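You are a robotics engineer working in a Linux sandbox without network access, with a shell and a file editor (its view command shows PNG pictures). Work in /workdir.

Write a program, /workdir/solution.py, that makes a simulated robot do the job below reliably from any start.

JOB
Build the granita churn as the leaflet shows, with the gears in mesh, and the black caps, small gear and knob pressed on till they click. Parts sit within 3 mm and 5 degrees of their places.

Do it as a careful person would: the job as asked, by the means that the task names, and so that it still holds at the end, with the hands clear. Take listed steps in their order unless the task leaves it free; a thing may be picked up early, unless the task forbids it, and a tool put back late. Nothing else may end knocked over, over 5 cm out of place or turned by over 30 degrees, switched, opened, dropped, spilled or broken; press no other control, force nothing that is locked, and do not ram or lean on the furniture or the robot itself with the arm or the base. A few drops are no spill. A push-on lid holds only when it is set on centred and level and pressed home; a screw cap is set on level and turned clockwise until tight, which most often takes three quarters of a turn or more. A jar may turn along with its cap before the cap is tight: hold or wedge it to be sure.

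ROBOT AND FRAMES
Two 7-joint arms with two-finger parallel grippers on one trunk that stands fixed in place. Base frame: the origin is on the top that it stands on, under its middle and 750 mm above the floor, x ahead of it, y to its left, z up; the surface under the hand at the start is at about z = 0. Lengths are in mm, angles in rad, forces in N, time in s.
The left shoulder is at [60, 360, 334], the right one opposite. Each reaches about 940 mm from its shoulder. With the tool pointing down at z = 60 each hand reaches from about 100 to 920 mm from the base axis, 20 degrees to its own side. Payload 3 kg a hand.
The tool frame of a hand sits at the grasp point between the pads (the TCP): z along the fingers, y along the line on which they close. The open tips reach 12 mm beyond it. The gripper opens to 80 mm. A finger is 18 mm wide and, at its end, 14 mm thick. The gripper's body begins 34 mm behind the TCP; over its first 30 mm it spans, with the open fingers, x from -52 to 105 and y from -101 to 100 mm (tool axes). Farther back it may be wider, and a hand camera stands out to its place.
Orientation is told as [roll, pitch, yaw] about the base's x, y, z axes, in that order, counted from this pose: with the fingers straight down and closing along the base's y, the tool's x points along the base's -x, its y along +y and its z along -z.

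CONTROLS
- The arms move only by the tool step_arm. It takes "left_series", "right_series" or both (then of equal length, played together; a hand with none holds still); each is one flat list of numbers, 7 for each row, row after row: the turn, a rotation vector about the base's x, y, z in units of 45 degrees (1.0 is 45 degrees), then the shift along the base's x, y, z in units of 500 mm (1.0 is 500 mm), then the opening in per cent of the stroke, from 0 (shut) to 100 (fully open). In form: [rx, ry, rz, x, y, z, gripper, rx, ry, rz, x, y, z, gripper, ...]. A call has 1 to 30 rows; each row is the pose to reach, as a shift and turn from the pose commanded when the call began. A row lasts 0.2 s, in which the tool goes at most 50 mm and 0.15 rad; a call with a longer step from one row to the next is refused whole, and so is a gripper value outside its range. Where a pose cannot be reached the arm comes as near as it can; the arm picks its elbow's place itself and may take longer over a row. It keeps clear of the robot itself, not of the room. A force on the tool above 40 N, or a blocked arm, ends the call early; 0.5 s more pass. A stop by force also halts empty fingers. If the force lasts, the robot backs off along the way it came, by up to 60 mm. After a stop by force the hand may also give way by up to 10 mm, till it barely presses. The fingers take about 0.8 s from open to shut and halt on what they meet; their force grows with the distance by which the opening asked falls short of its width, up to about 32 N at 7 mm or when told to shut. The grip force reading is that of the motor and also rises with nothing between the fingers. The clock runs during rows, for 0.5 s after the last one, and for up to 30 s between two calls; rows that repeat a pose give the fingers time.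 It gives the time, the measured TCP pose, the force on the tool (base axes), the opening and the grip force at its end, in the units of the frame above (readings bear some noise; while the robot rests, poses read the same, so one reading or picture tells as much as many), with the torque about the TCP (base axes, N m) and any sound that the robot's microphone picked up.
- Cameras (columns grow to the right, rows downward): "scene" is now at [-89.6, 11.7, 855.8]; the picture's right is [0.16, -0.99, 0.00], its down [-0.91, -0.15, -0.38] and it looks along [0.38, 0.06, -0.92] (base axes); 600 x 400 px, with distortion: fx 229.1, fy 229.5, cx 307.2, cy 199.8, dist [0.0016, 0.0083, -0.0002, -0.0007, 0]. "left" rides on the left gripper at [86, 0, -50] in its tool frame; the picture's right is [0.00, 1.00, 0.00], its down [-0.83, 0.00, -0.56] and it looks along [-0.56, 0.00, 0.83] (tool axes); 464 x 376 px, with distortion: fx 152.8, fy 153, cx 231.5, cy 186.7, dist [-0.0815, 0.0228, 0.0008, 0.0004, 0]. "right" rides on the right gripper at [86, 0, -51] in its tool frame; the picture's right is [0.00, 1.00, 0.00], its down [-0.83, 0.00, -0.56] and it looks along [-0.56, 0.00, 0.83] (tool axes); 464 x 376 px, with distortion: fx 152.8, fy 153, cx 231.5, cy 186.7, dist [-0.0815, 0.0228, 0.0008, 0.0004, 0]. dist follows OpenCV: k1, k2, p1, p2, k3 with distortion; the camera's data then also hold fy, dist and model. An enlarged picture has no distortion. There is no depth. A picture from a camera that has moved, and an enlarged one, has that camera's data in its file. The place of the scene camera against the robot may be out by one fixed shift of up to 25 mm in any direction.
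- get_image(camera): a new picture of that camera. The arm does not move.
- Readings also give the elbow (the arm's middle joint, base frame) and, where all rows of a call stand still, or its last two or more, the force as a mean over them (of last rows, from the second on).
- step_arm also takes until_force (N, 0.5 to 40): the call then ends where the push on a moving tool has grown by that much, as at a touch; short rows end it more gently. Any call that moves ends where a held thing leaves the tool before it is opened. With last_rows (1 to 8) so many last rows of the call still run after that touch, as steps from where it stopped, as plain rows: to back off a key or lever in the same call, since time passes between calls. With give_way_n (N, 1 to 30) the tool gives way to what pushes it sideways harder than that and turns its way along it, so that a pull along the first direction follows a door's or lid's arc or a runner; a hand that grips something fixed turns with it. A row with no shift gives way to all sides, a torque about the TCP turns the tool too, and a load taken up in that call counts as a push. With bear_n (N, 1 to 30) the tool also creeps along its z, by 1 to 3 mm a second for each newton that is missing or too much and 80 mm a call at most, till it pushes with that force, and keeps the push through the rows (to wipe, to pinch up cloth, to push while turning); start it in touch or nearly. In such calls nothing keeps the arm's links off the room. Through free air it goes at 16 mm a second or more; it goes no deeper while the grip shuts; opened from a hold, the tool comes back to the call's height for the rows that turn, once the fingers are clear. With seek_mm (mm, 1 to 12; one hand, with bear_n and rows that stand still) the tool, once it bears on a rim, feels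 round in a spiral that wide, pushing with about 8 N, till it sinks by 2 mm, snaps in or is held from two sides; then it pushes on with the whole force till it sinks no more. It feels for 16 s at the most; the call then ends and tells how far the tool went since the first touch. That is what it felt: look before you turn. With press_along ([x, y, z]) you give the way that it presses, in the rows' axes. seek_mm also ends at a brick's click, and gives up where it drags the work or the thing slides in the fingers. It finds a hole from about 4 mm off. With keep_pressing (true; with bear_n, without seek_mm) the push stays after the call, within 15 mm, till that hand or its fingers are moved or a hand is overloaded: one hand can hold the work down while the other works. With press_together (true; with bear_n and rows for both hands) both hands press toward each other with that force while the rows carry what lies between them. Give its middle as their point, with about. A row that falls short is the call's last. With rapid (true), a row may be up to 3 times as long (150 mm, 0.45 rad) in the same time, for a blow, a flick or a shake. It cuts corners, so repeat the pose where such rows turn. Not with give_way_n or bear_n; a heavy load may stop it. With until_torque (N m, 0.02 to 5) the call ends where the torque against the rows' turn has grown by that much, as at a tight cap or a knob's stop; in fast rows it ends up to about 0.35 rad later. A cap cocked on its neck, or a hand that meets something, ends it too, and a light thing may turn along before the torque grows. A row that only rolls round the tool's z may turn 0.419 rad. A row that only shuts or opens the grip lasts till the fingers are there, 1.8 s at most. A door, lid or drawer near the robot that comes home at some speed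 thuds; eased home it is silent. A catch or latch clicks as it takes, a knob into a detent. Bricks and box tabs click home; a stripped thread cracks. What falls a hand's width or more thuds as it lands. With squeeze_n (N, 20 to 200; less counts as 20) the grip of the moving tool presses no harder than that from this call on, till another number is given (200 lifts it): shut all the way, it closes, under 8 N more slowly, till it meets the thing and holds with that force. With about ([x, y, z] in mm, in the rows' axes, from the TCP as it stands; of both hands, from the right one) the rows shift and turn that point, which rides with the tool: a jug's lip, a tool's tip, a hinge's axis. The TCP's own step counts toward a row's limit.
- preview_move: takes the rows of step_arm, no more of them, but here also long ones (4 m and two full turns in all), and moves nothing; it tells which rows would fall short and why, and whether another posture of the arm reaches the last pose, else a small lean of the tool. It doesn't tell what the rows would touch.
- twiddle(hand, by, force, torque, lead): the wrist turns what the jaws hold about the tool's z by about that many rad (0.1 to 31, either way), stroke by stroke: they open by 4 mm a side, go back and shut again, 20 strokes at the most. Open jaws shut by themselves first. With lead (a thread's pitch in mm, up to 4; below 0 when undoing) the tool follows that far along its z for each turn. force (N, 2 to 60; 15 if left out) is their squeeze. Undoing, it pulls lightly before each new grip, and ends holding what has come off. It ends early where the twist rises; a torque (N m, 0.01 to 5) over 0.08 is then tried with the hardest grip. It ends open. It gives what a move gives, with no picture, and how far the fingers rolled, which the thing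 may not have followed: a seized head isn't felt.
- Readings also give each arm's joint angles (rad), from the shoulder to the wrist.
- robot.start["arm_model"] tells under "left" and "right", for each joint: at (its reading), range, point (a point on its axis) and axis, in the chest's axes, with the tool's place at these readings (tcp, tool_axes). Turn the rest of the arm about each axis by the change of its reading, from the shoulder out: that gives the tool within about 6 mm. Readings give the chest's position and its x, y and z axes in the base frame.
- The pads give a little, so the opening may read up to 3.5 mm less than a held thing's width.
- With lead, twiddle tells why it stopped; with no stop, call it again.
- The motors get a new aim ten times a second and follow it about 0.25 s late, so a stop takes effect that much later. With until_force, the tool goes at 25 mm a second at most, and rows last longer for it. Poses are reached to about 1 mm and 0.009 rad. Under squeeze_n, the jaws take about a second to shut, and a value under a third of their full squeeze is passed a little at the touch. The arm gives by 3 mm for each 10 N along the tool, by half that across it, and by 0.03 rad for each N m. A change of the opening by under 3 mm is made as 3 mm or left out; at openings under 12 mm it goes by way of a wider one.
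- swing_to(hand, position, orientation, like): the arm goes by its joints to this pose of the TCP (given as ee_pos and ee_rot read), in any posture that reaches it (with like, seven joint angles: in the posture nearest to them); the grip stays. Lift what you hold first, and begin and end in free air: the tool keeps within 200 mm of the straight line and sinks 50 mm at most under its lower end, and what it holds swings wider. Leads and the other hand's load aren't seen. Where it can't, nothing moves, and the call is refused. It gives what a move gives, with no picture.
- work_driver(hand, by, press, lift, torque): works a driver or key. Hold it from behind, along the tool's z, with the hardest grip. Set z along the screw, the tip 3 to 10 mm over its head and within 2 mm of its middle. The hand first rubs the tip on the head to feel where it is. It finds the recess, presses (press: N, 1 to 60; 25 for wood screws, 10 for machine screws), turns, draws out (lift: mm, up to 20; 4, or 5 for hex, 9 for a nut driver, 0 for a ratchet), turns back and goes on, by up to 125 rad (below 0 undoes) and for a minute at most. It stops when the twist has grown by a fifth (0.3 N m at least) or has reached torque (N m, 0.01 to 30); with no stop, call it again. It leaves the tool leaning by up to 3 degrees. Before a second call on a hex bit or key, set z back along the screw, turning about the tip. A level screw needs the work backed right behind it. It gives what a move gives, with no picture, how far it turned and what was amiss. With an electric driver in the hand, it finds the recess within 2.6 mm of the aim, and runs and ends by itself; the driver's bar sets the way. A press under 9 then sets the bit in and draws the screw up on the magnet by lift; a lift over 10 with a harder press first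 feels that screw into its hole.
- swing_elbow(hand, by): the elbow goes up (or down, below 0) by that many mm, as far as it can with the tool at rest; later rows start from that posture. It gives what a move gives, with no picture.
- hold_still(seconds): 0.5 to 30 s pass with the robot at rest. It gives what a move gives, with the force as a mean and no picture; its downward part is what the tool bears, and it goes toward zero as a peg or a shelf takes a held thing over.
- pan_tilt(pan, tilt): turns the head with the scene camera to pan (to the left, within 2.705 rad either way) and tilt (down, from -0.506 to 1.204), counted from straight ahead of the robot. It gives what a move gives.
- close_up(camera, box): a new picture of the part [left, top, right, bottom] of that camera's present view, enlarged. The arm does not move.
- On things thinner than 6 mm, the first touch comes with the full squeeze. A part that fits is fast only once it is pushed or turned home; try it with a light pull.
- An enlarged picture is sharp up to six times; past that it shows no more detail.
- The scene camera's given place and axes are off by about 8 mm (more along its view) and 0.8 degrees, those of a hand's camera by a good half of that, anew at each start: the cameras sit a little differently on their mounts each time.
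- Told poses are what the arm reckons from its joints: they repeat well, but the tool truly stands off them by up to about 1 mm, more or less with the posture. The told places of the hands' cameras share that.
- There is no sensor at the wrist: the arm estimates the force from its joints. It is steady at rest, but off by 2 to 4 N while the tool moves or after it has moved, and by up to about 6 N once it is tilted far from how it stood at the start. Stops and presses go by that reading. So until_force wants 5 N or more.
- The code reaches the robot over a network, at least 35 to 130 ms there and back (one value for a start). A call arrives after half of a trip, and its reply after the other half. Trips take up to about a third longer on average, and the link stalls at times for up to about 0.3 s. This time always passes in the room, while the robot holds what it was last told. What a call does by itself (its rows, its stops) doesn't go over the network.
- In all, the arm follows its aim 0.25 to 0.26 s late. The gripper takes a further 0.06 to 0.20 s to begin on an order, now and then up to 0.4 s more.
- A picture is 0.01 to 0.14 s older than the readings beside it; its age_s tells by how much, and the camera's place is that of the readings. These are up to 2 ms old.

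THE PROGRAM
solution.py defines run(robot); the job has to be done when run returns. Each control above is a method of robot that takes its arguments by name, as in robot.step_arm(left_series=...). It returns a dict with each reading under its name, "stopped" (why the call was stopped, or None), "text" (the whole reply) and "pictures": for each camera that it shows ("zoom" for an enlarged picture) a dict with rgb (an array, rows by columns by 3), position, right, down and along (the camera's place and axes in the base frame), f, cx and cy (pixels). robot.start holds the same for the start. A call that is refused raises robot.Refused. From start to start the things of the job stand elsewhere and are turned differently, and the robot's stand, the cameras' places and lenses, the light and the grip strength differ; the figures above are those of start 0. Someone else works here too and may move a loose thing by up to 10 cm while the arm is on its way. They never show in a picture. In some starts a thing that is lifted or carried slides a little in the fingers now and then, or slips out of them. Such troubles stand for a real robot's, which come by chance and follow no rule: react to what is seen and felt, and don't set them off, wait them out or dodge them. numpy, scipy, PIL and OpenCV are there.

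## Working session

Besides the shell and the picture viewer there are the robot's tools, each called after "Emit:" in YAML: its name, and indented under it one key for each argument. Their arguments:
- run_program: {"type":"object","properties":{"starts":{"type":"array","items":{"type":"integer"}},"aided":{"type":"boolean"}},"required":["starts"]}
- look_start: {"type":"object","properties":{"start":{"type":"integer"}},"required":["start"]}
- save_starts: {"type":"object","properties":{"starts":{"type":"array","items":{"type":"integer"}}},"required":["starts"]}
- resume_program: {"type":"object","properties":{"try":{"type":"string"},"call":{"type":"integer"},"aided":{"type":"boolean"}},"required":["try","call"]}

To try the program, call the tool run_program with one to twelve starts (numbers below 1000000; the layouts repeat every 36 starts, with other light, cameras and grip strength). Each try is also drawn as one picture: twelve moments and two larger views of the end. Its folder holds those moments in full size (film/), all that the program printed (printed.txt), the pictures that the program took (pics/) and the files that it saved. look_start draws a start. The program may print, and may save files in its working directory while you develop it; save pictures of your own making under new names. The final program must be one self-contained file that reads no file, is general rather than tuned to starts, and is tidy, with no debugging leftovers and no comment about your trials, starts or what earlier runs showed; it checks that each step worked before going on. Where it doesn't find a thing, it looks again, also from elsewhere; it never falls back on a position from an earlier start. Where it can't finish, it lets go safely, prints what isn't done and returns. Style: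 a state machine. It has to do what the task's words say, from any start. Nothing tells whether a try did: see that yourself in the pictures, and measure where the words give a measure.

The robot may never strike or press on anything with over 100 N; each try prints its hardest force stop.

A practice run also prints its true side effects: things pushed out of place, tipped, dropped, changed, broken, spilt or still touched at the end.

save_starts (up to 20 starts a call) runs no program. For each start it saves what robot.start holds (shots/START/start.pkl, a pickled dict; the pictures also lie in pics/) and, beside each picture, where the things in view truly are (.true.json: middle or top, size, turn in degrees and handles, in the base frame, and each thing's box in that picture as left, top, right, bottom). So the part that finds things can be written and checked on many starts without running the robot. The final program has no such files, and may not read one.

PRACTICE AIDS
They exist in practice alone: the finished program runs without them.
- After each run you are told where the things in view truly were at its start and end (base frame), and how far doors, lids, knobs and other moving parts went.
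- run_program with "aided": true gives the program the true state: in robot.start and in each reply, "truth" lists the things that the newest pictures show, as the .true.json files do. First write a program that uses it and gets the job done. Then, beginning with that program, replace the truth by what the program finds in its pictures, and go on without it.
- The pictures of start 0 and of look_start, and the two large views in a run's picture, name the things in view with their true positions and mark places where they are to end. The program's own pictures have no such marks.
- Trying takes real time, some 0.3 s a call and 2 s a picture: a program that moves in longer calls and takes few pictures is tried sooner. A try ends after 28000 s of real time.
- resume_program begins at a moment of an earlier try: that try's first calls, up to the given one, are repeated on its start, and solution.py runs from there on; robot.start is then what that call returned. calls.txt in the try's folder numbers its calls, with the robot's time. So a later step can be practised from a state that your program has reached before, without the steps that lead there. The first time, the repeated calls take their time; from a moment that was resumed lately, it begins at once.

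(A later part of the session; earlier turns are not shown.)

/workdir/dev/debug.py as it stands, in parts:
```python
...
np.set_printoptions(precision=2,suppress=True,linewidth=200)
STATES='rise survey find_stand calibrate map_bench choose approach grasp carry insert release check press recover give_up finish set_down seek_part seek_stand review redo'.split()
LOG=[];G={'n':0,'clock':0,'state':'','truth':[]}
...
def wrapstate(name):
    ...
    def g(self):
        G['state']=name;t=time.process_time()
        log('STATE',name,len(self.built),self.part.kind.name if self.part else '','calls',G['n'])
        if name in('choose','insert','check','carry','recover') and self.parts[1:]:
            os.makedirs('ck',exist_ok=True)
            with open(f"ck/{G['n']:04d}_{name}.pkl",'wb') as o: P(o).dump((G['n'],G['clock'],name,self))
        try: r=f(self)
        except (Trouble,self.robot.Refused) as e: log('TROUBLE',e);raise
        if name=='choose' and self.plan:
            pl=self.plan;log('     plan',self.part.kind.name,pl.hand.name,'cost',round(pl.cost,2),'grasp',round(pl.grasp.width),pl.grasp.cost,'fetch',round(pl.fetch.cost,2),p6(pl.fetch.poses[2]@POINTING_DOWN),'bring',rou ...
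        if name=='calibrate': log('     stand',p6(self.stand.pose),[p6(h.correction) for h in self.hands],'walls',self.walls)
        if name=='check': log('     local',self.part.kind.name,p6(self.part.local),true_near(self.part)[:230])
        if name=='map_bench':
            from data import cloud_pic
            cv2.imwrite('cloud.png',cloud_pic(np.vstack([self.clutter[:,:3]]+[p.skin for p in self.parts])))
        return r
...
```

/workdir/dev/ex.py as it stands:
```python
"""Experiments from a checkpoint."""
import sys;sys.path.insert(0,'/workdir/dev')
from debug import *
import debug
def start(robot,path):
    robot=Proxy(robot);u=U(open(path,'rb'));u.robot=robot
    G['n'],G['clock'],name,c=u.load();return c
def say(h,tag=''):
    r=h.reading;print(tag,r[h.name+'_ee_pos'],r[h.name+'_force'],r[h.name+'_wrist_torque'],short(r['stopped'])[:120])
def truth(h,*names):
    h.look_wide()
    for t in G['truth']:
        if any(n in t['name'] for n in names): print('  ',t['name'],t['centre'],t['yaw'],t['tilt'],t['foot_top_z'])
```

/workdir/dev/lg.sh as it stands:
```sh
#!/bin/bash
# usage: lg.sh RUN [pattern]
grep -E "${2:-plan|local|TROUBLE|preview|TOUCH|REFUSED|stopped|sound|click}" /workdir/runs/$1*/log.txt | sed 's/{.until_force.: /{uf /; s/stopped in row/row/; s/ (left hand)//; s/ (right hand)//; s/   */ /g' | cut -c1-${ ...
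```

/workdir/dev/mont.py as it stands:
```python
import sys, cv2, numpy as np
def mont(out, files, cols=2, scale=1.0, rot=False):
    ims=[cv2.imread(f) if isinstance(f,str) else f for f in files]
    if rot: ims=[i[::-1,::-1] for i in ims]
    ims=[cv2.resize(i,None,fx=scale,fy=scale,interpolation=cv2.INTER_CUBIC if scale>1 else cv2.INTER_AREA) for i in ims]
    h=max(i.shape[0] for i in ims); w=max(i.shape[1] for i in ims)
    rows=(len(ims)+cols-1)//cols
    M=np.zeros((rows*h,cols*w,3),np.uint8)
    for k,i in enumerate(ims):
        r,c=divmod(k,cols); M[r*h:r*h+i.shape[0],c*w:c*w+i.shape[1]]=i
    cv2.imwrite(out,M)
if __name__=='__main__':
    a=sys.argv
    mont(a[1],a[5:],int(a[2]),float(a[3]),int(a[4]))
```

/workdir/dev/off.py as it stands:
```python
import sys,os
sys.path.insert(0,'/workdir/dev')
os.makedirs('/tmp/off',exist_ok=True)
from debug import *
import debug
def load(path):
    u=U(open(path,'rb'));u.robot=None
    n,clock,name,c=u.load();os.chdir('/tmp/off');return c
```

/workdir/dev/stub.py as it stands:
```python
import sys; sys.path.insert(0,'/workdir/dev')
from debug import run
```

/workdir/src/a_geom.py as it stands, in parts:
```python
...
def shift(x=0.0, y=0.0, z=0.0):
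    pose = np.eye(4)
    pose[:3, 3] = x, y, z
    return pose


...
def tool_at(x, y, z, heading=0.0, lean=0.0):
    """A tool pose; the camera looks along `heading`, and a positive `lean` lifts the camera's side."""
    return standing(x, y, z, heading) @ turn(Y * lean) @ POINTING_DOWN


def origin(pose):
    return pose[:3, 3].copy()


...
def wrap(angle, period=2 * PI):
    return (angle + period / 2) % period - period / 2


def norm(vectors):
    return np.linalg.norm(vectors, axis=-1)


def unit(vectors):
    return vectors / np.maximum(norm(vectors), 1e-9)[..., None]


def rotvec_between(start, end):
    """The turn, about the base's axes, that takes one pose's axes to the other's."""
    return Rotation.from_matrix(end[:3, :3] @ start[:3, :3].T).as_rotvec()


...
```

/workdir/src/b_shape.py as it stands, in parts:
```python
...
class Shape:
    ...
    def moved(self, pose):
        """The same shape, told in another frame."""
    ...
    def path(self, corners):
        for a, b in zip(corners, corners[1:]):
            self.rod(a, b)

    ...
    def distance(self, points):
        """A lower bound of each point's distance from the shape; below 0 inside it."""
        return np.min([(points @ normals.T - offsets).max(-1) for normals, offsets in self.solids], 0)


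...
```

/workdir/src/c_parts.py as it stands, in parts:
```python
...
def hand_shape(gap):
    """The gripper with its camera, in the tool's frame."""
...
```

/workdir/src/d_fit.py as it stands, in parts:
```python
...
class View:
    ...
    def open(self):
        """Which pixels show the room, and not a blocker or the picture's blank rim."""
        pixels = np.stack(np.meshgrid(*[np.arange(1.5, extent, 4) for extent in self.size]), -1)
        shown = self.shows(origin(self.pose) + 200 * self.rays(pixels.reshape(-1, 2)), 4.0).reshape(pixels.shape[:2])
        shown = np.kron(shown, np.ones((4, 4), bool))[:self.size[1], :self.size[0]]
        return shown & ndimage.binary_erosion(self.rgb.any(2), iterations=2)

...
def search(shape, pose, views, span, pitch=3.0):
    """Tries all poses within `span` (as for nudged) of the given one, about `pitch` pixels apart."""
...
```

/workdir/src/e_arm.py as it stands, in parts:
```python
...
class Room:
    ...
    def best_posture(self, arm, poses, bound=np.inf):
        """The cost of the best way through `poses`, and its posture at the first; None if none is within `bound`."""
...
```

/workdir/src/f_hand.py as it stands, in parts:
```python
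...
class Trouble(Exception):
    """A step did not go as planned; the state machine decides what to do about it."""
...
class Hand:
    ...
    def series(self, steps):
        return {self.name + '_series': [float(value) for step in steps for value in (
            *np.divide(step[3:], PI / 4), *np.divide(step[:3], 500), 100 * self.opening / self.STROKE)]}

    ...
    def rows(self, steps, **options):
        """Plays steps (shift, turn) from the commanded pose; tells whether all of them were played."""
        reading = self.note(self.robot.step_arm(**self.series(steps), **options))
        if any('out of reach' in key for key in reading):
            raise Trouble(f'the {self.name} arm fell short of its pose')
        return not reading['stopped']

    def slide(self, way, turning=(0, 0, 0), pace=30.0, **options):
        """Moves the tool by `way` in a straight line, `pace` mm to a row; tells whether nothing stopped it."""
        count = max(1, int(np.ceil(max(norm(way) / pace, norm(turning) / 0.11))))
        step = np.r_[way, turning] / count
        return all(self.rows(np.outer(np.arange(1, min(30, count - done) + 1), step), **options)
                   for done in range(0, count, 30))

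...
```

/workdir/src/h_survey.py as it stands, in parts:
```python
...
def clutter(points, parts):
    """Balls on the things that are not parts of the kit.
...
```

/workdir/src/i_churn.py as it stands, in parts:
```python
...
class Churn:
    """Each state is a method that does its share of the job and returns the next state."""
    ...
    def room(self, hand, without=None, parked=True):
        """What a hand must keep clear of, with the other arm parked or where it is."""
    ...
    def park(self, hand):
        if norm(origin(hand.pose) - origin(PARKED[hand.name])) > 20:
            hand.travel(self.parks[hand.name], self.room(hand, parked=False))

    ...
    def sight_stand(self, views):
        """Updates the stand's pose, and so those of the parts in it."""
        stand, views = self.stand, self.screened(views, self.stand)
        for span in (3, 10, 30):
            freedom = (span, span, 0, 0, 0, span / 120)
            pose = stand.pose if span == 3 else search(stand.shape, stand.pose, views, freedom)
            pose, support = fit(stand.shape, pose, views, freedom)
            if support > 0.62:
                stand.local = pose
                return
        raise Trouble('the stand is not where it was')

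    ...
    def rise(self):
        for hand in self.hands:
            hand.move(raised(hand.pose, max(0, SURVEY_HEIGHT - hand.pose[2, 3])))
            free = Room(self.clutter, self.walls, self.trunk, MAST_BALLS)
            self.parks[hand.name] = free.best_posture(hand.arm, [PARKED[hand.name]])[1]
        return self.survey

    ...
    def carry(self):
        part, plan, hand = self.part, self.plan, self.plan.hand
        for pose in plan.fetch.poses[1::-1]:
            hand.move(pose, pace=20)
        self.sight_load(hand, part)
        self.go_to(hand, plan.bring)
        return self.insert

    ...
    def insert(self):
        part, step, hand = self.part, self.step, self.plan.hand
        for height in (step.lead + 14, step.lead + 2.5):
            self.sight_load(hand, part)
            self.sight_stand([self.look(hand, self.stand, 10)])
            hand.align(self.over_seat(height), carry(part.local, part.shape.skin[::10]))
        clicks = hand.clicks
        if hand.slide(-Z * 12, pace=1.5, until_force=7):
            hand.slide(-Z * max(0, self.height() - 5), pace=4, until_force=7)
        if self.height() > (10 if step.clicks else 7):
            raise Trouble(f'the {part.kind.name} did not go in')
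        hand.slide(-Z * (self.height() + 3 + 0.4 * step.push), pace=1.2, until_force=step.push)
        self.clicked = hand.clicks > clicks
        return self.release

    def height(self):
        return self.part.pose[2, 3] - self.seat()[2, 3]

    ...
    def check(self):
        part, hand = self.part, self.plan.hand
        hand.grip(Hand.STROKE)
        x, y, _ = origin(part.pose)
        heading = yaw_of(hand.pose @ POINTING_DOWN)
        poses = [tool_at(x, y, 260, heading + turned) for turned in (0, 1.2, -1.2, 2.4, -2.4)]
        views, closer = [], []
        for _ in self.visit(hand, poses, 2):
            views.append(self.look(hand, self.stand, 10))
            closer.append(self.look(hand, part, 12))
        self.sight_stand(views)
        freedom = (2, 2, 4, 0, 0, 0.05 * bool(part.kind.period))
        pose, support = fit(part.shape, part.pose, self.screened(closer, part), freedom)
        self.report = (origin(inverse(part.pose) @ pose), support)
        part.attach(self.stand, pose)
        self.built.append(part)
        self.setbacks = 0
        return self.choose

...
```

Emit:
resume_program:
  try: "runs/014_start0"
  call: 390
  aided: true

```text
start 0: the program ran to its end; ended at 464 s after 9 calls; force stops 0; side effects: gc bridge is still touched; picture: runs/015_start0/film.png
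truly, at the start (base frame, mm): churn stand middle [391.0, 16.0, 82.0], turned -91.0 degrees; chiller pack middle [246.0, 17.0, 47.0], turned -96.0 degrees; chiller pack middle [402.0, 329.0, 47.0], turned 159.0 degrees; chiller pack middle [260.0, 122.0, 47.0], turned -88.0 degrees; chiller pack middle [153.0, 188.0, 47.0], turned 117.0 degrees; freezing can middle [433.0, 212.0, 53.0], turned 134.0 degrees; churn paddle middle [455.0, -192.0, 75.0], turned -15.0 degrees; can lid middle [204.0, 337.0, 14.0], turned 14.0 degrees; gear bridge middle [147.0, 20.0, 13.0], turned -114.0 degrees; large gear middle [233.0, -217.0, 13.0], turned -87.0 degrees; locking cap middle [221.0, -106.0, 9.0], turned -68.0 degrees; locking cap middle [55.0, -239.0, 9.0], turned -131.0 degrees; small gear middle [351.0, -253.0, 11.0], turned 113.0 degrees; crank knob middle [276.0, -315.0, 9.0], turned -19.0 degrees; leaflet middle [621.0, 86.0, 133.0], turned -89.0 degrees; granita pot middle [280.0, -565.0, 28.0], turned -90.0 degrees
truly, at the end (base frame, mm): churn stand middle [391.0, 16.0, 82.0], turned -91.0 degrees; chiller pack middle [392.0, 73.0, 59.0], turned -1.0 degrees; chiller pack middle [391.0, -40.0, 59.0], turned -1.0 degrees; chiller pack middle [336.0, 16.0, 59.0], turned -91.0 degrees; chiller pack middle [448.0, 16.0, 59.0], turned 89.0 degrees; freezing can middle [391.0, 16.0, 65.0], turned 178.0 degrees; churn paddle middle [390.0, 16.0, 90.0], turned 179.0 degrees; can lid middle [390.0, 15.0, 124.0], turned 28.0 degrees; gear bridge middle [392.0, 17.0, 164.0], turned -91.0 degrees; large gear middle [233.0, -217.0, 13.0], turned -87.0 degrees; locking cap middle [221.0, -106.0, 9.0], turned -68.0 degrees; locking cap middle [55.0, -239.0, 9.0],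 turned -131.0 degrees; small gear middle [351.0, -253.0, 11.0], turned 113.0 degrees; crank knob middle [276.0, -315.0, 9.0], turned -19.0 degrees; leaflet middle [621.0, 86.0, 133.0], turned -89.0 degrees; press spindle middle [425.0, 435.0, 31.0], turned -90.0 degrees
0 [392.6, 41.8, 167.1] [0.1, -1.5, 2.4] [0.2, 0.08, 0.35] 
1 [392.7, 41.9, 167.0] [-0.6, -2.6, 5.0] [0.17, 0.12, 0.34] 
2 [392.7, 41.9, 167.0] [-1.2, -3.4, 7.4] [0.14, 0.12, 0.35] 
3 [392.7, 41.9, 166.9] [-1.8, -4.3, 10.1] [0.09, 0.13, 0.37] 
4 [392.7, 41.9, 166.8] [-2.4, -5.4, 12.4] [0.08, 0.15, 0.39] 
5 [392.8, 42.1, 166.3] [-2.9, -6.2, 14.5] [0.09, 0.18, 0.42] 
6 [392.8, 42.1, 166.2] [-2.9, -6.3, 14.9] [0.11, 0.19, 0.41] 
7 [393.0, 42.5, 165.8] [-3.4, -6.5, 16.6] [0.08, 0.18, 0.41] 
   churn stand [391.0, 16.0, 82.0] -91.0 0 [0.0, 163.0]
   churn paddle [390.0, 16.0, 90.0] 179.0 0 [16.0, 165.0]
   can lid [390.0, 15.0, 124.0] 28.0 0 [110.0, 137.0]
   gear bridge [392.0, 17.0, 164.0] -91.0 2 [147.0, 180.0]
```

```bash
cd /workdir && cat > solution.py <<'E'
import sys;sys.path.insert(0,'/workdir/dev')
from ex import *
def run(robot):
    c=start(robot,'/workdir/runs/014_start0/ck/0390_recover.pkl');h=c.plan.hand
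    h.slide(-Z*2.0);say(h)
    for i in range(6):
        h.slide(np.array([-0.7,-0.2,0]));say(h,i)
    truth(h,'bridge','paddle','lid','stand')
    for i in range(3):
        h.slide(-Z*2.0);say(h)
    truth(h,'bridge','paddle','lid','stand')
E
```

```text
(no output)
```

Emit:
resume_program:
  try: "runs/014_start0"
  call: 390
  aided: true

```text
start 0: the program ran to its end; ended at 466 s after 12 calls; force stops 0; side effects: gc bridge is still touched; picture: runs/016_start0/film.png
truly, at the start (base frame, mm): churn stand middle [391.0, 16.0, 82.0], turned -91.0 degrees; chiller pack middle [246.0, 17.0, 47.0], turned -96.0 degrees; chiller pack middle [402.0, 329.0, 47.0], turned 159.0 degrees; chiller pack middle [260.0, 122.0, 47.0], turned -88.0 degrees; chiller pack middle [153.0, 188.0, 47.0], turned 117.0 degrees; freezing can middle [433.0, 212.0, 53.0], turned 134.0 degrees; churn paddle middle [455.0, -192.0, 75.0], turned -15.0 degrees; can lid middle [204.0, 337.0, 14.0], turned 14.0 degrees; gear bridge middle [147.0, 20.0, 13.0], turned -114.0 degrees; large gear middle [233.0, -217.0, 13.0], turned -87.0 degrees; locking cap middle [221.0, -106.0, 9.0], turned -68.0 degrees; locking cap middle [55.0, -239.0, 9.0], turned -131.0 degrees; small gear middle [351.0, -253.0, 11.0], turned 113.0 degrees; crank knob middle [276.0, -315.0, 9.0], turned -19.0 degrees; leaflet middle [621.0, 86.0, 133.0], turned -89.0 degrees; granita pot middle [280.0, -565.0, 28.0], turned -90.0 degrees
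truly, at the end (base frame, mm): churn stand middle [391.0, 16.0, 82.0], turned -91.0 degrees; chiller pack middle [392.0, 73.0, 59.0], turned -1.0 degrees; chiller pack middle [391.0, -40.0, 59.0], turned -1.0 degrees; chiller pack middle [336.0, 16.0, 59.0], turned -91.0 degrees; chiller pack middle [448.0, 16.0, 59.0], turned 89.0 degrees; freezing can middle [391.0, 16.0, 65.0], turned 178.0 degrees; churn paddle middle [390.0, 16.0, 91.0], turned 179.0 degrees; can lid middle [390.0, 15.0, 124.0], turned 28.0 degrees; gear bridge middle [391.0, 16.0, 158.0], turned -91.0 degrees; large gear middle [233.0, -217.0, 13.0], turned -87.0 degrees; locking cap middle [221.0, -106.0, 9.0], turned -68.0 degrees; locking cap middle [55.0, -239.0, 9.0], turned -131.0 degrees; small gear middle [351.0, -253.0, 11.0], turned 113.0 degrees; crank knob middle [276.0, -315.0, 9.0], turned -19.0 degrees; leaflet middle [621.0, 86.0, 133.0], turned -89.0 degrees; press spindle middle [425.0, 435.0, 31.0], turned -90.0 degrees
 [392.6, 41.9, 167.0] [-0.5, -2.3, 4.7] [0.16, 0.1, 0.36] 
0 [392.6, 41.9, 167.0] [-0.5, -2.5, 4.8] [0.18, 0.12, 0.35] 
1 [392.5, 41.9, 167.0] [1.7, -1.5, 4.4] [0.17, 0.08, 0.36] 
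2 [391.6, 41.9, 167.0] [3.4, 0.0, 4.9] [0.09, 0.13, 0.4] 
3 [391.6, 41.9, 166.9] [3.1, 0.1, 4.5] [0.1, 0.14, 0.39] 
4 [391.3, 41.6, 167.0] [5.3, 0.4, 4.9] [0.07, 0.11, 0.36] 
5 [391.2, 41.5, 167.1] [8.7, 2.0, 3.8] [0.08, 0.1, 0.36] 
   churn stand [391.0, 16.0, 82.0] -91.0 0 [0.0, 163.0]
   churn paddle [390.0, 16.0, 91.0] 179.0 0 [16.0, 165.0]
   can lid [390.0, 15.0, 124.0] 28.0 0 [110.0, 137.0]
   gear bridge [391.0, 17.0, 164.0] -91.0 0 [151.0, 178.0]
 [391.2, 41.5, 167.0] [7.7, 0.6, 8.5] [0.07, 0.13, 0.33] 
 [391.3, 41.9, 165.9] [6.9, -0.5, 11.4] [0.11, 0.18, 0.35] 
 [391.2, 40.9, 160.6] [8.8, 0.2, 1.5] [0.18, 0.05, 0.38] 
   churn stand [391.0, 16.0, 82.0] -91.0 0 [0.0, 163.0]
   churn paddle [390.0, 16.0, 91.0] 179.0 0 [16.0, 165.0]
   can lid [390.0, 15.0, 124.0] 28.0 0 [110.0, 137.0]
   gear bridge [391.0, 16.0, 158.0] -91.0 1 [143.0, 174.0]
```

```bash
cd /workdir && cat > solution.py <<'E'
import sys;sys.path.insert(0,'/workdir/dev')
from ex import *
def run(robot):
    c=start(robot,'/workdir/runs/014_start0/ck/0390_recover.pkl');h=c.plan.hand
    h.rows(np.zeros((3,6)),bear_n=12,seek_mm=3,press_along=[0,0,-1]);say(h)
    print(h.reading['text'][:1500])
    truth(h,'bridge','paddle','lid','stand')
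E
```

```text
(no output)
```

Emit:
resume_program:
  try: "runs/014_start0"
  call: 390
  aided: true

```text
start 0: the program ran to its end; ended at 466 s after 2 calls; force stops 0; side effects: gc bridge is still touched; picture: runs/017_start0/film.png
truly, at the start (base frame, mm): churn stand middle [391.0, 16.0, 82.0], turned -91.0 degrees; chiller pack middle [246.0, 17.0, 47.0], turned -96.0 degrees; chiller pack middle [402.0, 329.0, 47.0], turned 159.0 degrees; chiller pack middle [260.0, 122.0, 47.0], turned -88.0 degrees; chiller pack middle [153.0, 188.0, 47.0], turned 117.0 degrees; freezing can middle [433.0, 212.0, 53.0], turned 134.0 degrees; churn paddle middle [455.0, -192.0, 75.0], turned -15.0 degrees; can lid middle [204.0, 337.0, 14.0], turned 14.0 degrees; gear bridge middle [147.0, 20.0, 13.0], turned -114.0 degrees; large gear middle [233.0, -217.0, 13.0], turned -87.0 degrees; locking cap middle [221.0, -106.0, 9.0], turned -68.0 degrees; locking cap middle [55.0, -239.0, 9.0], turned -131.0 degrees; small gear middle [351.0, -253.0, 11.0], turned 113.0 degrees; crank knob middle [276.0, -315.0, 9.0], turned -19.0 degrees; leaflet middle [621.0, 86.0, 133.0], turned -89.0 degrees; granita pot middle [280.0, -565.0, 28.0], turned -90.0 degrees
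truly, at the end (base frame, mm): churn stand middle [391.0, 16.0, 82.0], turned -91.0 degrees; chiller pack middle [392.0, 73.0, 59.0], turned -1.0 degrees; chiller pack middle [391.0, -40.0, 59.0], turned -1.0 degrees; chiller pack middle [336.0, 16.0, 59.0], turned -91.0 degrees; chiller pack middle [448.0, 16.0, 59.0], turned 89.0 degrees; freezing can middle [391.0, 16.0, 65.0], turned 178.0 degrees; churn paddle middle [390.0, 16.0, 91.0], turned 179.0 degrees; can lid middle [390.0, 15.0, 124.0], turned 28.0 degrees; gear bridge middle [391.0, 17.0, 153.0], turned -91.0 degrees; large gear middle [233.0, -217.0, 13.0], turned -87.0 degrees; locking cap middle [221.0, -106.0, 9.0], turned -68.0 degrees; locking cap middle [55.0, -239.0, 9.0], turned -131.0 degrees; small gear middle [351.0, -253.0, 11.0], turned 113.0 degrees; crank knob middle [276.0, -315.0, 9.0], turned -19.0 degrees; leaflet middle [621.0, 86.0, 133.0], turned -89.0 degrees; press spindle middle [425.0, 435.0, 31.0], turned -90.0 degrees
 [391.7, 41.7, 155.6] [2.0, -1.0, 0.7] [0.32, 0.18, 0.23] stopped in row 3 (right hand): it sank and bears again, or is held from two sides
clock: 466.2
left_ee_pos: [259.7, 490.0, 620.0]
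left_ee_rot: [0.0, -0.002, 0.0]
left_force: [-0.7, -0.6, -1.3]
left_mean force: [-0.68, -0.63, -1.3]
left_wrist_torque: [-0.09, 0.03, 0.12]
left_finger_gap: 79.9
left_finger_force: 0.0
left_joint angles: [-0.417, -0.831, -0.07, 2.019, -0.054, 1.95, -0.485]
left_elbow: [-105.1, 293.1, 608.1]
right_ee_pos: [391.7, 41.7, 155.6]
right_ee_rot: [-0.002, 0.377, 1.557]
right_force: [2.0, -1.0, 0.7]
right_mean force: [0.93, -0.47, 6.31]
right_wrist_torque: [0.32, 0.18, 0.23]
right_finger_gap: 29.4
right_finger_force: 32.1
right_joint angles: [0.948, 0.33, -0.002, 2.075, -0.246, 1.061, -0.456]
right_elbow: [165.0, -214.0, 606.0]
right joints allow a turn about the tool's z of: [2.618, -3.316]
the right tool went since the first touch: [-1.2, -0.2, -11.1]
chest position: [-0.0, -0.1, 334.1]
chest axes: [[1.0, 0.0, 0.0], [0.0, 1.0, 0.0], [0.0, 0.0, 1.0]]
head pan, tilt: [0.164, 1.176]
stopped in row 3 (right hand): it sank and bears again, or is held from two sides; the commanded pose is now the measured one
   churn stand [391.0, 16.0, 82.0] -91.0 0 [0.0, 163.0]
   churn paddle [390.0, 16.0, 91.0] 179.0 0 [16.0, 165.0]
   can lid [390.0, 15.0, 124.0] 28.0 0 [110.0, 137.0]
   gear bridge [391.0, 17.0, 153.0] -91.0 0 [140.0, 166.0]
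```

```bash
cd /workdir && cp dev/stub.py solution.py; sed -n '/384.8      plan/,+8p' runs/014_start0/log.txt | cut -c1-200; python - <<'E'
p='src/i_churn.py';s=open(p).read()
a=s.index("        clicks = hand.clicks\n");b=s.index("    def height(self)")
s=s[:a]+'''        return self.lower

    def lower(self):
        """Lowers the part till it bears, and feels for the way on wherever it catches."""
        part, step, hand = self.part, self.step, self.plan.hand
        for _ in range(3):
            if hand.slide(-Z * 12, pace=1.5, until_force=7) and self.height() > 6:
                hand.slide(-Z * (self.height() - 3), pace=4, until_force=7)
            if self.height() < (10 if step.clicks else 4.5):
                return self.press
            hand.rows(np.zeros((3, 6)), bear_n=12, seek_mm=3, press_along=[0, 0, -1])
        raise Trouble(f'the {part.kind.name} did not go in')

    def press(self):
        step, hand = self.step, self.plan.hand
        hand.slide(-Z * (self.height() + 3 + 0.4 * step.push), pace=1.2, until_force=step.push)
        return self.release

'''+s[b:]
s=s.replace("self.sight_stand(views)\n        freedom","self.sight_stand(views)\n        freedom")
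s=s.replace("            freedom = (span, span, 0, 0, 0, span / 120)\n            pose = stand.pose if span == 3 else search(stand.shape, stand.pose, views, freedom)\n            pose, support = fit(stand.shape, pose, views, freedom)",
"            pose = stand.pose if span == 3 else search(stand.shape, stand.pose, views, (span, span, 0, 0, 0, span / 120))\n            pose, support = fit(stand.shape, pose, views, (span, span, 0.3, 0, 0, span / 120))")
open(p,'w').write(s)
p='dev/debug.py';s=open(p).read()
s=s.replace("grasp carry insert release","grasp carry insert lower release").replace("('choose','insert','check','carry','recover')","('choose','insert','lower','check','carry','recover')")
open(p,'w').write(s)
E
ls runs/014_start0/ck; echo /workdir/runs/014_start0/ck/0378_insert.pkl > dev/resume.txt
```

```text
 384.8      plan lid right cost 5.27 grasp 28 1.2 fetch 3.54 [ 205.8   337.25   31.28    0.    -22.92 -165.  ] bring 0.52 [ 391.1    16.9   141.3    -0.    -22.92 -151.2 ] cpu 0.8
 384.8 STATE approach 6 lid calls 319
 387.1    swing r   -> [205.8, 337.1, 161.1] F [0.4, -0.3, -0.7] gap 79.7  
 388.0    step_ r (1, [0.0, 0.0, 0.0], 80)  -> [205.8, 337.2, 161.1] F [0.4, -0.2, -0.7] gap 79.7  
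 388.0      settle [0.01 0.64 0.  ] at [ 204.44  336.22 -165.  ] 0.95
 388.0 STATE grasp 6 lid calls 323
 389.3    step_ r (1, [0.0, 0.0, 0.0], 42)  -> [205.8, 337.2, 161.1] F [0.4, -0.1, -0.7] gap 41.6  
 390.6    step_ r (4, [0.1, -0.6, -94.8], 42)  -> [205.5, 336.6, 67.0] F [1.1, 0.4, 0.9] gap 41.6  
 390.6      settle [-0.19 -0.08  0.  ] at [ 204.6   336.35 -165.  ] 0.86
0310_choose.pkl
0315_choose.pkl
0315_recover.pkl
0319_choose.pkl
0319_recover.pkl
0330_carry.pkl
0336_insert.pkl
0352_check.pkl
0360_choose.pkl
0372_carry.pkl
0378_insert.pkl
0390_recover.pkl
```

Emit:
resume_program:
  try: "runs/014_start0"
  call: 378
  aided: true

```text
start 0: the program ran to its end; ended at 525 s after 63 calls; force stops 0; side effects: none; picture: runs/018_start0/film.png
truly, at the start (base frame, mm): churn stand middle [391.0, 16.0, 82.0], turned -91.0 degrees; chiller pack middle [246.0, 17.0, 47.0], turned -96.0 degrees; chiller pack middle [402.0, 329.0, 47.0], turned 159.0 degrees; chiller pack middle [260.0, 122.0, 47.0], turned -88.0 degrees; chiller pack middle [153.0, 188.0, 47.0], turned 117.0 degrees; freezing can middle [433.0, 212.0, 53.0], turned 134.0 degrees; churn paddle middle [455.0, -192.0, 75.0], turned -15.0 degrees; can lid middle [204.0, 337.0, 14.0], turned 14.0 degrees; gear bridge middle [147.0, 20.0, 13.0], turned -114.0 degrees; large gear middle [233.0, -217.0, 13.0], turned -87.0 degrees; locking cap middle [221.0, -106.0, 9.0], turned -68.0 degrees; locking cap middle [55.0, -239.0, 9.0], turned -131.0 degrees; small gear middle [351.0, -253.0, 11.0], turned 113.0 degrees; crank knob middle [276.0, -315.0, 9.0], turned -19.0 degrees; leaflet middle [621.0, 86.0, 133.0], turned -89.0 degrees; granita pot middle [280.0, -565.0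, 28.0], turned -90.0 degrees
truly, at the end (base frame, mm): churn stand middle [391.0, 16.0, 82.0], turned -91.0 degrees; chiller pack middle [392.0, 73.0, 59.0], turned -1.0 degrees; chiller pack middle [391.0, -40.0, 59.0], turned -1.0 degrees; chiller pack middle [336.0, 16.0, 59.0], turned -91.0 degrees; chiller pack middle [448.0, 16.0, 59.0], turned 89.0 degrees; freezing can middle [391.0, 16.0, 65.0], turned 178.0 degrees; churn paddle middle [391.0, 16.0, 91.0], turned 180.0 degrees; can lid middle [390.0, 16.0, 124.0], turned 28.0 degrees; gear bridge middle [392.0, 17.0, 153.0], turned -91.0 degrees; large gear middle [233.0, -217.0, 13.0], turned -87.0 degrees; locking cap middle [391.0, -69.0, 159.0], turned -115.0 degrees; locking cap middle [55.0, -239.0, 9.0], turned -131.0 degrees; small gear middle [351.0, -253.0, 11.0], turned 113.0 degrees; crank knob middle [276.0, -315.0, 9.0], turned -19.0 degrees; leaflet middle [621.0, 86.0, 133.0], turned -89.0 degrees
resumed 447.6 448.2
choose: there is no way to take the cap
Not done: cap, small gear, large gear, knob
real 47 cpu 4
```

```bash
cd /workdir && dev/lg.sh 018; sed -n '/STATE lower 8/,/STATE check/p' runs/018_start0/log.txt | cut -c1-300; ls runs/018_start0/ck
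```

```text
 459.8 step_ r (4, [-0.0, -0.0, -12.6], 0) {uf 7} -> [392.3, 41.2, 166.4] F [-0.7, -0.7, -1.3] gap 29.4 row 4: TOUCH 
 473.4 step_ r (3, [0.0, 0.0, 0.0], 0) {'bear_n': 12, 'seek_mm': 3, 'press_along': [0, 0, -1]} -> [392.1, 41.2, 155.6] F [0.7, -0.1, 0.8] gap 29.4 row 3: it sank and bears again, or is held from two sides {'the right tool went since the fir
 474.6 step_ r (8, [-0.0, -0.0, -12.0], 0) {uf 7} -> [392.1, 41.3, 155.5] F [0.4, 0.0, 2.0] gap 29.4 row 3: TOUCH 
 476.1 step_ r (4, [-0.0, -0.0, -4.7], 0) {uf 10} -> [392.3, 41.6, 155.5] F [-0.1, -0.5, 0.2] gap 29.4 row 4: TOUCH 
 483.9 local bridge [ -0.68 0.24 140.12 0. 0. -0.36] mine [392.1 16.6 152.6] true [392.0, 17.0, 153.0] yaw -91.0 tilt 0 z [140.0, 166.0]
 483.9 plan cap left cost 1.72 grasp 20 0.0 fetch 0.09 [ 219.7 -105.85 15.7 0. 0. -105. ] bring 1.33 [ 390.47 -69.02 165.05 0. 0. -150.95] cpu 1.3
 524.4 local cap [ 84.87 0.54 151.15 0. 0. -60. ] mine [390.7 -69.1 160. ] true [391.0, -69.0, 159.0] yaw -115.0 tilt 0 z [150.0, 168.0]
 524.4 TROUBLE there is no way to take the cap
 510.8 STATE lower 8 cap calls 430
 512.9    step_ l (8, [-0.0, -0.0, -12.0], 0) {'until_force': 7} -> [390.5, -68.7, 169.6] F [-0.3, 0.2, 0.5] gap 18.6  
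 512.9 STATE press 8 cap calls 431
 516.7    step_ l (16, [-0.0, -0.0, -18.8], 0) {'until_force': 28} -> [390.5, -69.1, 162.1] F [-8.7, 8.8, 25.5] gap 18.9  {'heard': 'snap'}
 516.7 STATE release 8 cap calls 432
 518.1    step_ l (1, [0.0, 0.0, 0.0], 28)  -> [390.5, -68.8, 162.2] F [-1.7, -0.3, 0.8] gap 27.8  
 519.9    step_ l (6, [0.0, 0.0, 77.8], 28)  -> [391.2, -69.0, 229.2] F [-0.1, -0.2, -1.6] gap 27.8  
 519.9 STATE check 8 cap calls 434
0378_insert.pkl
0390_lower.pkl
0397_check.pkl
0404_choose.pkl
0418_carry.pkl
0423_insert.pkl
0430_lower.pkl
0434_check.pkl
0441_choose.pkl
0441_recover.pkl
```

```bash
cd /workdir
cat > solution.py <<'E'
import sys;sys.path.insert(0,'/workdir/dev')
from lib import *
import pickle,time
def run(robot):
    c=Churn(robot);c.rise();out=[];rng=np.random.default_rng(1)
    for hand in c.hands: c.park(hand)
    hand=c.hands[1];c.clutter=c.clutter[:0]
    centre=np.array((60,-360))
    for face,lean0 in ((0,-0.4),(PI,0.6)):
        found=c.room(hand).best_posture(hand.arm,[tool_at(150,-170,200,-PI/2-0.4+face,lean0)]);print(found)
        if not found: continue
        c.go(hand,found[1])
        for i in range(220):
            ang=np.radians(rng.uniform(40,95));z=rng.choice([14,14,14,25,60,95]);head=ang+PI+face+rng.uniform(-.6,.6)
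            lean=rng.uniform(-.6,0.1) if face==0 else rng.uniform(0,1.0)
            d=np.array([np.cos(ang),np.sin(ang)]);hand.opening=80
            poses=[tool_at(*(centre+d*210),160,head,lean)]+[tool_at(*(centre+d*r),z,head,lean) for r in np.linspace(210,70,29)]
            steps=[np.r_[origin(p)-origin(hand.pose),rotvec_between(hand.pose,p)] for p in poses]
            try: text=robot.preview_move(**hand.series(steps))['text']
            except robot.Refused as e: text='REF '+str(e)
            out.append((face,ang,z,wrap(head-ang-PI-face),lean,poses,text))
    pickle.dump(out,open('prev.pkl','wb'));print(len(out))
E
```

```text
(no output)
```

Emit:
run_program:
  starts: [0]

```text
start 0: the program ran to its end; ended at 42 s after 447 calls; force stops 0; side effects: none; picture: runs/019_start0/film.png
truly, at the start (base frame, mm): churn stand middle [391.0, 16.0, 82.0], turned -91.0 degrees; chiller pack middle [246.0, 17.0, 47.0], turned -96.0 degrees; chiller pack middle [402.0, 329.0, 47.0], turned 159.0 degrees; chiller pack middle [260.0, 122.0, 47.0], turned -88.0 degrees; chiller pack middle [153.0, 188.0, 47.0], turned 117.0 degrees; freezing can middle [433.0, 212.0, 53.0], turned 134.0 degrees; churn paddle middle [455.0, -192.0, 75.0], turned -15.0 degrees; can lid middle [204.0, 337.0, 14.0], turned 14.0 degrees; gear bridge middle [147.0, 20.0, 13.0], turned -114.0 degrees; large gear middle [233.0, -217.0, 13.0], turned -87.0 degrees; locking cap middle [221.0, -106.0, 9.0], turned -68.0 degrees; locking cap middle [55.0, -239.0, 9.0], turned -131.0 degrees; small gear middle [351.0, -253.0, 11.0], turned 113.0 degrees; crank knob middle [276.0, -315.0, 9.0], turned -19.0 degrees; leaflet middle [621.0, 86.0, 133.0], turned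 -89.0 degrees; granita pot middle [280.0, -565.0, 28.0], turned -90.0 degrees
truly, at the end (base frame, mm): churn stand middle [391.0, 16.0, 82.0], turned -91.0 degrees; chiller pack middle [246.0, 17.0, 47.0], turned -96.0 degrees; chiller pack middle [402.0, 329.0, 47.0], turned 159.0 degrees; chiller pack middle [260.0, 122.0, 47.0], turned -88.0 degrees; chiller pack middle [153.0, 188.0, 47.0], turned 117.0 degrees; freezing can middle [433.0, 212.0, 53.0], turned 134.0 degrees; churn paddle middle [455.0, -192.0, 75.0], turned -15.0 degrees; can lid middle [204.0, 337.0, 14.0], turned 14.0 degrees; gear bridge middle [147.0, 20.0, 13.0], turned -114.0 degrees; large gear middle [233.0, -217.0, 13.0], turned -87.0 degrees; locking cap middle [221.0, -106.0, 9.0], turned -68.0 degrees; locking cap middle [55.0, -239.0, 9.0], turned -131.0 degrees; small gear middle [351.0, -253.0, 11.0], turned 113.0 degrees; crank knob middle [276.0, -315.0, 9.0], turned -19.0 degrees; granita pot middle [195.0, -565.0, 28.0], turned -90.0 degrees; pot lid middle [105.0, -565.0, 9.0], turned -90.0 degrees
(np.float64(0.13900363122357562), array([ 1.35761678,  0.08437976,  0.06051669,  2.44099607,  0.65037202,
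        0.33628917, -1.14141244]))
(np.float64(1.0529726528491345), array([ 1.569754  ,  0.08937364, -0.12848104,  2.42862813,  1.28967676,
        0.31142377,  1.42187711]))
440
```

```bash
cd /workdir && cp dev/stub.py solution.py; cat > /tmp/t.py <<'E'
import sys;sys.path.insert(0,'/workdir/dev')
from lib import *
import re
np.set_printoptions(precision=0,suppress=True,linewidth=200)
out=pickle.load(open('/workdir/runs/019_start0/prev.pkl','rb'))
h=hand_shape(80).moved(np.eye(4));h.rod((-60,-110,-240),(115,110,15));hs=h.skin;hs=hs[abs(h.distance(hs))<1]
c=np.array((60,-360));R=[]
for face,ang,z,dh,lean,poses,text in out:
    m=re.search(r"\(row (\d+): ([^;]*); short by ([\d.]+) mm and ([\d.]+)",text)
    if not m: R.append((face,z,dh,lean,70,0,0,np.zeros(3),'ok',ang));continue
    if int(m[1])<3: continue
    i=int(m[1])-1;P=poses[i];d=unit(origin(poses[i-1])-origin(P));P=shift(*d*min(float(m[3]),5))@P
    pts=carry(P,hs);r=norm(pts[:,:2]-c)+100*(pts[:,2]<40);j=r.argmin()
    R.append((face,z,dh,lean,norm(origin(P)[:2]-c),r[j],pts[j,2],hs[j],m[2][-14:],ang))
for face in (0,PI):
    r=sorted([x for x in R if x[0]==face and x[1]<30 and abs(x[2])<.35],key=lambda x:x[3]);print(face,len(r))
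    for x in r[::max(1,len(r)//28)]: print(f"  z {x[1]} ang {np.degrees(x[9]):.0f} dh {x[2]:.2f} lean {x[3]:.2f} tcp r {x[4]:.0f} keep {x[5]:.0f} at z {x[6]:.0f}",x[7],x[8])
E
python /tmp/t.py
```

```text
0 75
  z 14 ang 87 dh -0.08 lean -0.60 tcp r 120 keep 104 at z 83 [-52.  12. -48.] e robot's body
  z 14 ang 76 dh 0.13 lean -0.58 tcp r 124 keep 106 at z 83 [-52. -13. -48.] e robot's body
  z 25 ang 53 dh -0.29 lean -0.55 tcp r 129 keep 106 at z 93 [-52.  17. -48.] e robot's body
  z 14 ang 49 dh 0.02 lean -0.52 tcp r 125 keep 104 at z 81 [-52.  -3. -48.]  the other arm
  z 25 ang 46 dh -0.13 lean -0.50 tcp r 130 keep 107 at z 92 [-52.  17. -48.] e robot's body
  z 14 ang 68 dh 0.30 lean -0.50 tcp r 130 keep 104 at z 81 [-52. -13. -48.] e robot's body
  z 14 ang 82 dh -0.33 lean -0.49 tcp r 130 keep 103 at z 81 [-52.  17. -48.] e robot's body
  z 14 ang 80 dh -0.26 lean -0.45 tcp r 134 keep 105 at z 80 [-52.  17. -48.] e robot's body
  z 14 ang 57 dh 0.02 lean -0.42 tcp r 134 keep 106 at z 79 [-52.  -3. -48.] e robot's body
  z 14 ang 80 dh 0.05 lean -0.41 tcp r 134 keep 105 at z 79 [-52.  -8. -48.] e robot's body
  z 14 ang 49 dh 0.31 lean -0.38 tcp r 139 keep 106 at z 78 [-52. -13. -48.] e robot's body
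  z 25 ang 45 dh 0.30 lean -0.36 tcp r 140 keep 106 at z 88 [-52. -13. -48.] e robot's body
  z 14 ang 85 dh 0.16 lean -0.35 tcp r 135 keep 101 at z 77 [-52. -13. -48.] e robot's body
  z 14 ang 73 dh 0.16 lean -0.35 tcp r 139 keep 105 at z 77 [-52. -13. -48.] e robot's body
  z 14 ang 58 dh 0.29 lean -0.34 tcp r 140 keep 105 at z 77 [-52. -13. -48.] e robot's body
  z 25 ang 49 dh 0.26 lean -0.32 tcp r 140 keep 104 at z 87 [-52. -13. -48.] e robot's body
  z 14 ang 64 dh -0.00 lean -0.31 tcp r 140 keep 105 at z 76 [-52.   2. -48.] e robot's body
  z 14 ang 70 dh -0.00 lean -0.30 tcp r 140 keep 105 at z 75 [-52.   2. -48.] e robot's body
  z 14 ang 73 dh 0.17 lean -0.30 tcp r 140 keep 103 at z 75 [-52. -13. -48.] e robot's body
  z 14 ang 84 dh -0.12 lean -0.28 tcp r 140 keep 103 at z 75 [-52.  17. -48.] e robot's body
  z 25 ang 91 dh 0.27 lean -0.26 tcp r 144 keep 104 at z 85 [-52. -13. -48.] e robot's body
  z 14 ang 49 dh -0.23 lean -0.23 tcp r 145 keep 103 at z 73 [-52.  17. -48.] e robot's body
  z 14 ang 83 dh -0.17 lean -0.22 tcp r 145 keep 103 at z 72 [-52.  17. -48.] e robot's body
  z 25 ang 86 dh -0.14 lean -0.21 tcp r 145 keep 103 at z 83 [-52.  17. -48.] e robot's body
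  z 14 ang 73 dh 0.28 lean -0.18 tcp r 150 keep 105 at z 71 [-52. -13. -48.] e robot's body
  z 14 ang 46 dh -0.03 lean -0.15 tcp r 149 keep 105 at z 69 [-52.   2. -48.] e robot's body
  z 14 ang 58 dh -0.22 lean -0.11 tcp r 154 keep 105 at z 68 [-52.  17. -48.] e robot's body
  z 14 ang 56 dh -0.28 lean -0.10 tcp r 154 keep 104 at z 67 [-52.  17. -48.] e robot's body
  z 14 ang 60 dh -0.25 lean -0.10 tcp r 154 keep 104 at z 67 [-52.  17. -48.] e robot's body
  z 14 ang 70 dh -0.34 lean -0.05 tcp r 155 keep 103 at z 65 [-52.  17. -48.] e robot's body
  z 14 ang 71 dh -0.13 lean -0.05 tcp r 155 keep 104 at z 64 [-52.  17. -48.] e robot's body
  z 14 ang 44 dh 0.09 lean -0.04 tcp r 155 keep 104 at z 64 [-52. -13. -48.] e robot's body
  z 14 ang 55 dh -0.26 lean -0.02 tcp r 158 keep 105 at z 63 [-52.  17. -48.] e robot's body
  z 25 ang 62 dh -0.25 lean -0.01 tcp r 165 keep 111 at z 73 [-52.  17. -48.]  the other arm
  z 14 ang 43 dh 0.17 lean -0.00 tcp r 158 keep 105 at z 62 [-52. -13. -48.] e robot's body
  z 25 ang 71 dh -0.09 lean 0.04 tcp r 174 keep 116 at z 261 [ -47.    7. -238.]  the other arm
  z 14 ang 80 dh -0.21 lean 0.06 tcp r 160 keep 98 at z 249 [ -47.    7. -238.]  the other arm
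  z 25 ang 42 dh -0.35 lean 0.09 tcp r 180 keep 112 at z 258 [ -43.   22. -238.]  the other arm
3.141592653589793 61
  z 14 ang 54 dh -0.29 lean 0.01 tcp r 210 keep 104 at z 87 [109. -13. -72.] e robot's body
  z 14 ang 46 dh -0.22 lean 0.09 tcp r 205 keep 103 at z 95 [109. -13. -72.] e robot's body
  z 14 ang 52 dh 0.24 lean 0.13 tcp r 203 keep 105 at z 99 [109.  12. -72.] e robot's body
  z 14 ang 41 dh 0.30 lean 0.16 tcp r 198 keep 104 at z 102 [109.  12. -72.] e robot's body
  z 14 ang 69 dh 0.08 lean 0.21 tcp r 195 keep 103 at z 107 [109.  12. -72.] e robot's body
  z 14 ang 53 dh -0.14 lean 0.25 tcp r 194 keep 105 at z 110 [109. -13. -72.] e robot's body
  z 14 ang 42 dh 0.02 lean 0.25 tcp r 193 keep 106 at z 111 [109.   7. -72.] e robot's body
  z 14 ang 56 dh -0.07 lean 0.30 tcp r 189 keep 105 at z 115 [109. -13. -72.] e robot's body
  z 14 ang 46 dh 0.28 lean 0.34 tcp r 184 keep 106 at z 118 [109.  12. -72.] e robot's body
  z 14 ang 58 dh -0.05 lean 0.35 tcp r 183 keep 105 at z 119 [109.  -8. -72.] e robot's body
  z 14 ang 52 dh 0.06 lean 0.39 tcp r 179 keep 105 at z 122 [109.  12. -72.] e robot's body
  z 25 ang 56 dh 0.05 lean 0.43 tcp r 175 keep 106 at z 136 [109.   7. -72.] e robot's body
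  z 14 ang 63 dh -0.24 lean 0.46 tcp r 170 keep 103 at z 127 [109. -13. -72.] e robot's body
  z 14 ang 58 dh -0.04 lean 0.48 tcp r 169 keep 106 at z 128 [109.  -8. -72.] e robot's body
  z 14 ang 48 dh 0.10 lean 0.54 tcp r 163 keep 106 at z 132 [109.  12. -72.] e robot's body
  z 14 ang 93 dh -0.32 lean 0.57 tcp r 158 keep 103 at z 123 [103. -16. -64.] e robot's body
  z 14 ang 53 dh -0.20 lean 0.58 tcp r 159 keep 106 at z 134 [109. -13. -72.] e robot's body
  z 14 ang 72 dh 0.15 lean 0.59 tcp r 158 keep 106 at z 128 [105.  16. -67.] e robot's body
  z 14 ang 89 dh -0.22 lean 0.65 tcp r 150 keep 103 at z 108 [ 93. -16. -48.] e robot's body
  z 25 ang 68 dh 0.14 lean 0.72 tcp r 145 keep 105 at z 121 [ 92.  12. -47.] e robot's body
  z 25 ang 45 dh 0.08 lean 0.74 tcp r 140 keep 103 at z 122 [ 92.  12. -47.] e robot's body
  z 14 ang 58 dh -0.17 lean 0.76 tcp r 140 keep 104 at z 112 [ 92. -13. -47.] e robot's body
  z 14 ang 75 dh 0.15 lean 0.79 tcp r 135 keep 102 at z 113 [ 92.  12. -47.] e robot's body
  z 14 ang 83 dh -0.35 lean 0.79 tcp r 135 keep 101 at z 114 [ 93. -16. -48.] e robot's body
  z 14 ang 56 dh 0.29 lean 0.85 tcp r 130 keep 103 at z 115 [ 92.  12. -47.] e robot's body
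  z 14 ang 47 dh 0.13 lean 0.88 tcp r 129 keep 106 at z 115 [ 92.  12. -47.] e robot's body
  z 14 ang 51 dh -0.28 lean 0.88 tcp r 129 keep 105 at z 115 [ 92. -13. -47.] e robot's body
  z 14 ang 61 dh 0.19 lean 0.92 tcp r 125 keep 105 at z 116 [ 92.  12. -47.] e robot's body
  z 14 ang 60 dh -0.08 lean 0.95 tcp r 120 keep 105 at z 117 [ 92.  -8. -47.] e robot's body
  z 14 ang 60 dh -0.05 lean 0.99 tcp r 115 keep 103 at z 117 [ 92.  -8. -47.] e robot's body
  z 25 ang 43 dh 0.15 lean 1.00 tcp r 115 keep 104 at z 128 [ 92.  12. -47.] e robot's body
```

```bash
cd /workdir && cat > solution.py <<'E'
import sys;sys.path.insert(0,'/workdir/dev')
from ex import *
def run(robot):
    c=start(robot,'/workdir/runs/018_start0/ck/0430_lower.pkl');h=c.plan.hand
    h.slide(-Z*10,pace=1.5)
    for i in range(18):
        h.slide(-Z*1.0);print(round(c.height(),1),h.force,h.gap,h.reading.get('heard'))
    truth(h,'cap')
E
cat > /tmp/t.py <<'E'
import json,glob,numpy as np
for s in range(36):
    th={}
    for f in glob.glob(f'/workdir/shots/{s}/pics/*.true.json'):
        for t in json.load(open(f))['things']: th[(t['name'],tuple(t['centre']))]=t
    names=[t['name'] for t in th.values()]
    out=[]
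    for t in th.values():
        if t['name'] in('chiller pack','freezing can','churn paddle','can lid','gear bridge','large gear','locking cap','small gear','crank knob'):
            c=np.array(t['centre'][:2]);r=min(np.hypot(*(c-(60,360))),np.hypot(*(c-(60,-360))));m=np.hypot(*c)
            if r<160 or m<140: out.append((t['name'],t['centre'][:2],t['yaw'],round(r),round(m)))
    if out: print(s,out)
E
python /tmp/t.py
```

```text
0 [('can lid', [204.0, 337.0], 14.0, 146, 394), ('locking cap', [55.0, -239.0], -131.0, 121, 245)]
3 [('locking cap', [81.0, -233.0], -87.0, 129, 247)]
5 [('locking cap', [137.0, -276.0], -134.0, 114, 308), ('small gear', [81.0, -97.0], 135.0, 264, 126)]
6 [('locking cap', [155.0, -432.0], -52.0, 119, 459), ('crank knob', [158.0, -298.0], -62.0, 116, 337)]
7 [('can lid', [103.0, -92.0], -12.0, 271, 138), ('large gear', [128.0, -220.0], 25.0, 156, 255)]
8 [('chiller pack', [198.0, 293.0], -117.0, 153, 354), ('locking cap', [67.0, -241.0], 105.0, 119, 250)]
9 [('crank knob', [88.0, -39.0], -60.0, 322, 96)]
10 [('small gear', [187.0, -292.0], -110.0, 144, 347), ('crank knob', [145.0, -449.0], -171.0, 123, 472)]
11 [('chiller pack', [118.0, -33.0], -30.0, 332, 123), ('small gear', [89.0, -225.0], 69.0, 138, 242)]
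13 [('can lid', [116.0, -68.0], 106.0, 297, 134)]
14 [('gear bridge', [118.0, -14.0], -92.0, 351, 119), ('large gear', [207.0, -321.0], 117.0, 152, 382)]
15 [('churn paddle', [123.0, -25.0], 83.0, 341, 126)]
16 [('chiller pack', [211.0, 330.0], 37.0, 154, 392)]
17 [('chiller pack', [141.0, 223.0], -40.0, 159, 264), ('churn paddle', [85.0, -209.0], 28.0, 153, 226)]
18 [('crank knob', [211.0, -341.0], -116.0, 152, 401)]
19 [('chiller pack', [207.0, 303.0], 100.0, 158, 367), ('can lid', [128.0, 53.0], 103.0, 314, 139)]
20 [('can lid', [110.0, -20.0], 169.0, 344, 112), ('locking cap', [86.0, -106.0], -141.0, 255, 136)]
22 [('freezing can', [131.0, 16.0], 160.0, 351, 132)]
24 [('chiller pack', [96.0, 83.0], -90.0, 279, 127), ('locking cap', [193.0, -274.0], -40.0, 158, 335)]
26 [('locking cap', [199.0, -345.0], 5.0, 140, 398)]
27 [('chiller pack', [116.0, 216.0], -60.0, 155, 245)]
29 [('chiller pack', [107.0, 227.0], -173.0, 141, 251), ('large gear', [47.0, -233.0], 149.0, 128, 238)]
31 [('locking cap', [153.0, -421.0], -150.0, 111, 448)]
32 [('can lid', [126.0, -43.0], -59.0, 324, 133), ('small gear', [165.0, -259.0], -75.0, 146, 307)]
34 [('chiller pack', [144.0, 253.0], -114.0, 136, 291), ('gear bridge', [101.0, 88.0], 95.0, 275, 134), ('small gear', [171.0, -281.0], -147.0, 136, 329)]
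35 [('chiller pack', [179.0, 281.0], -18.0, 143, 333)]
```

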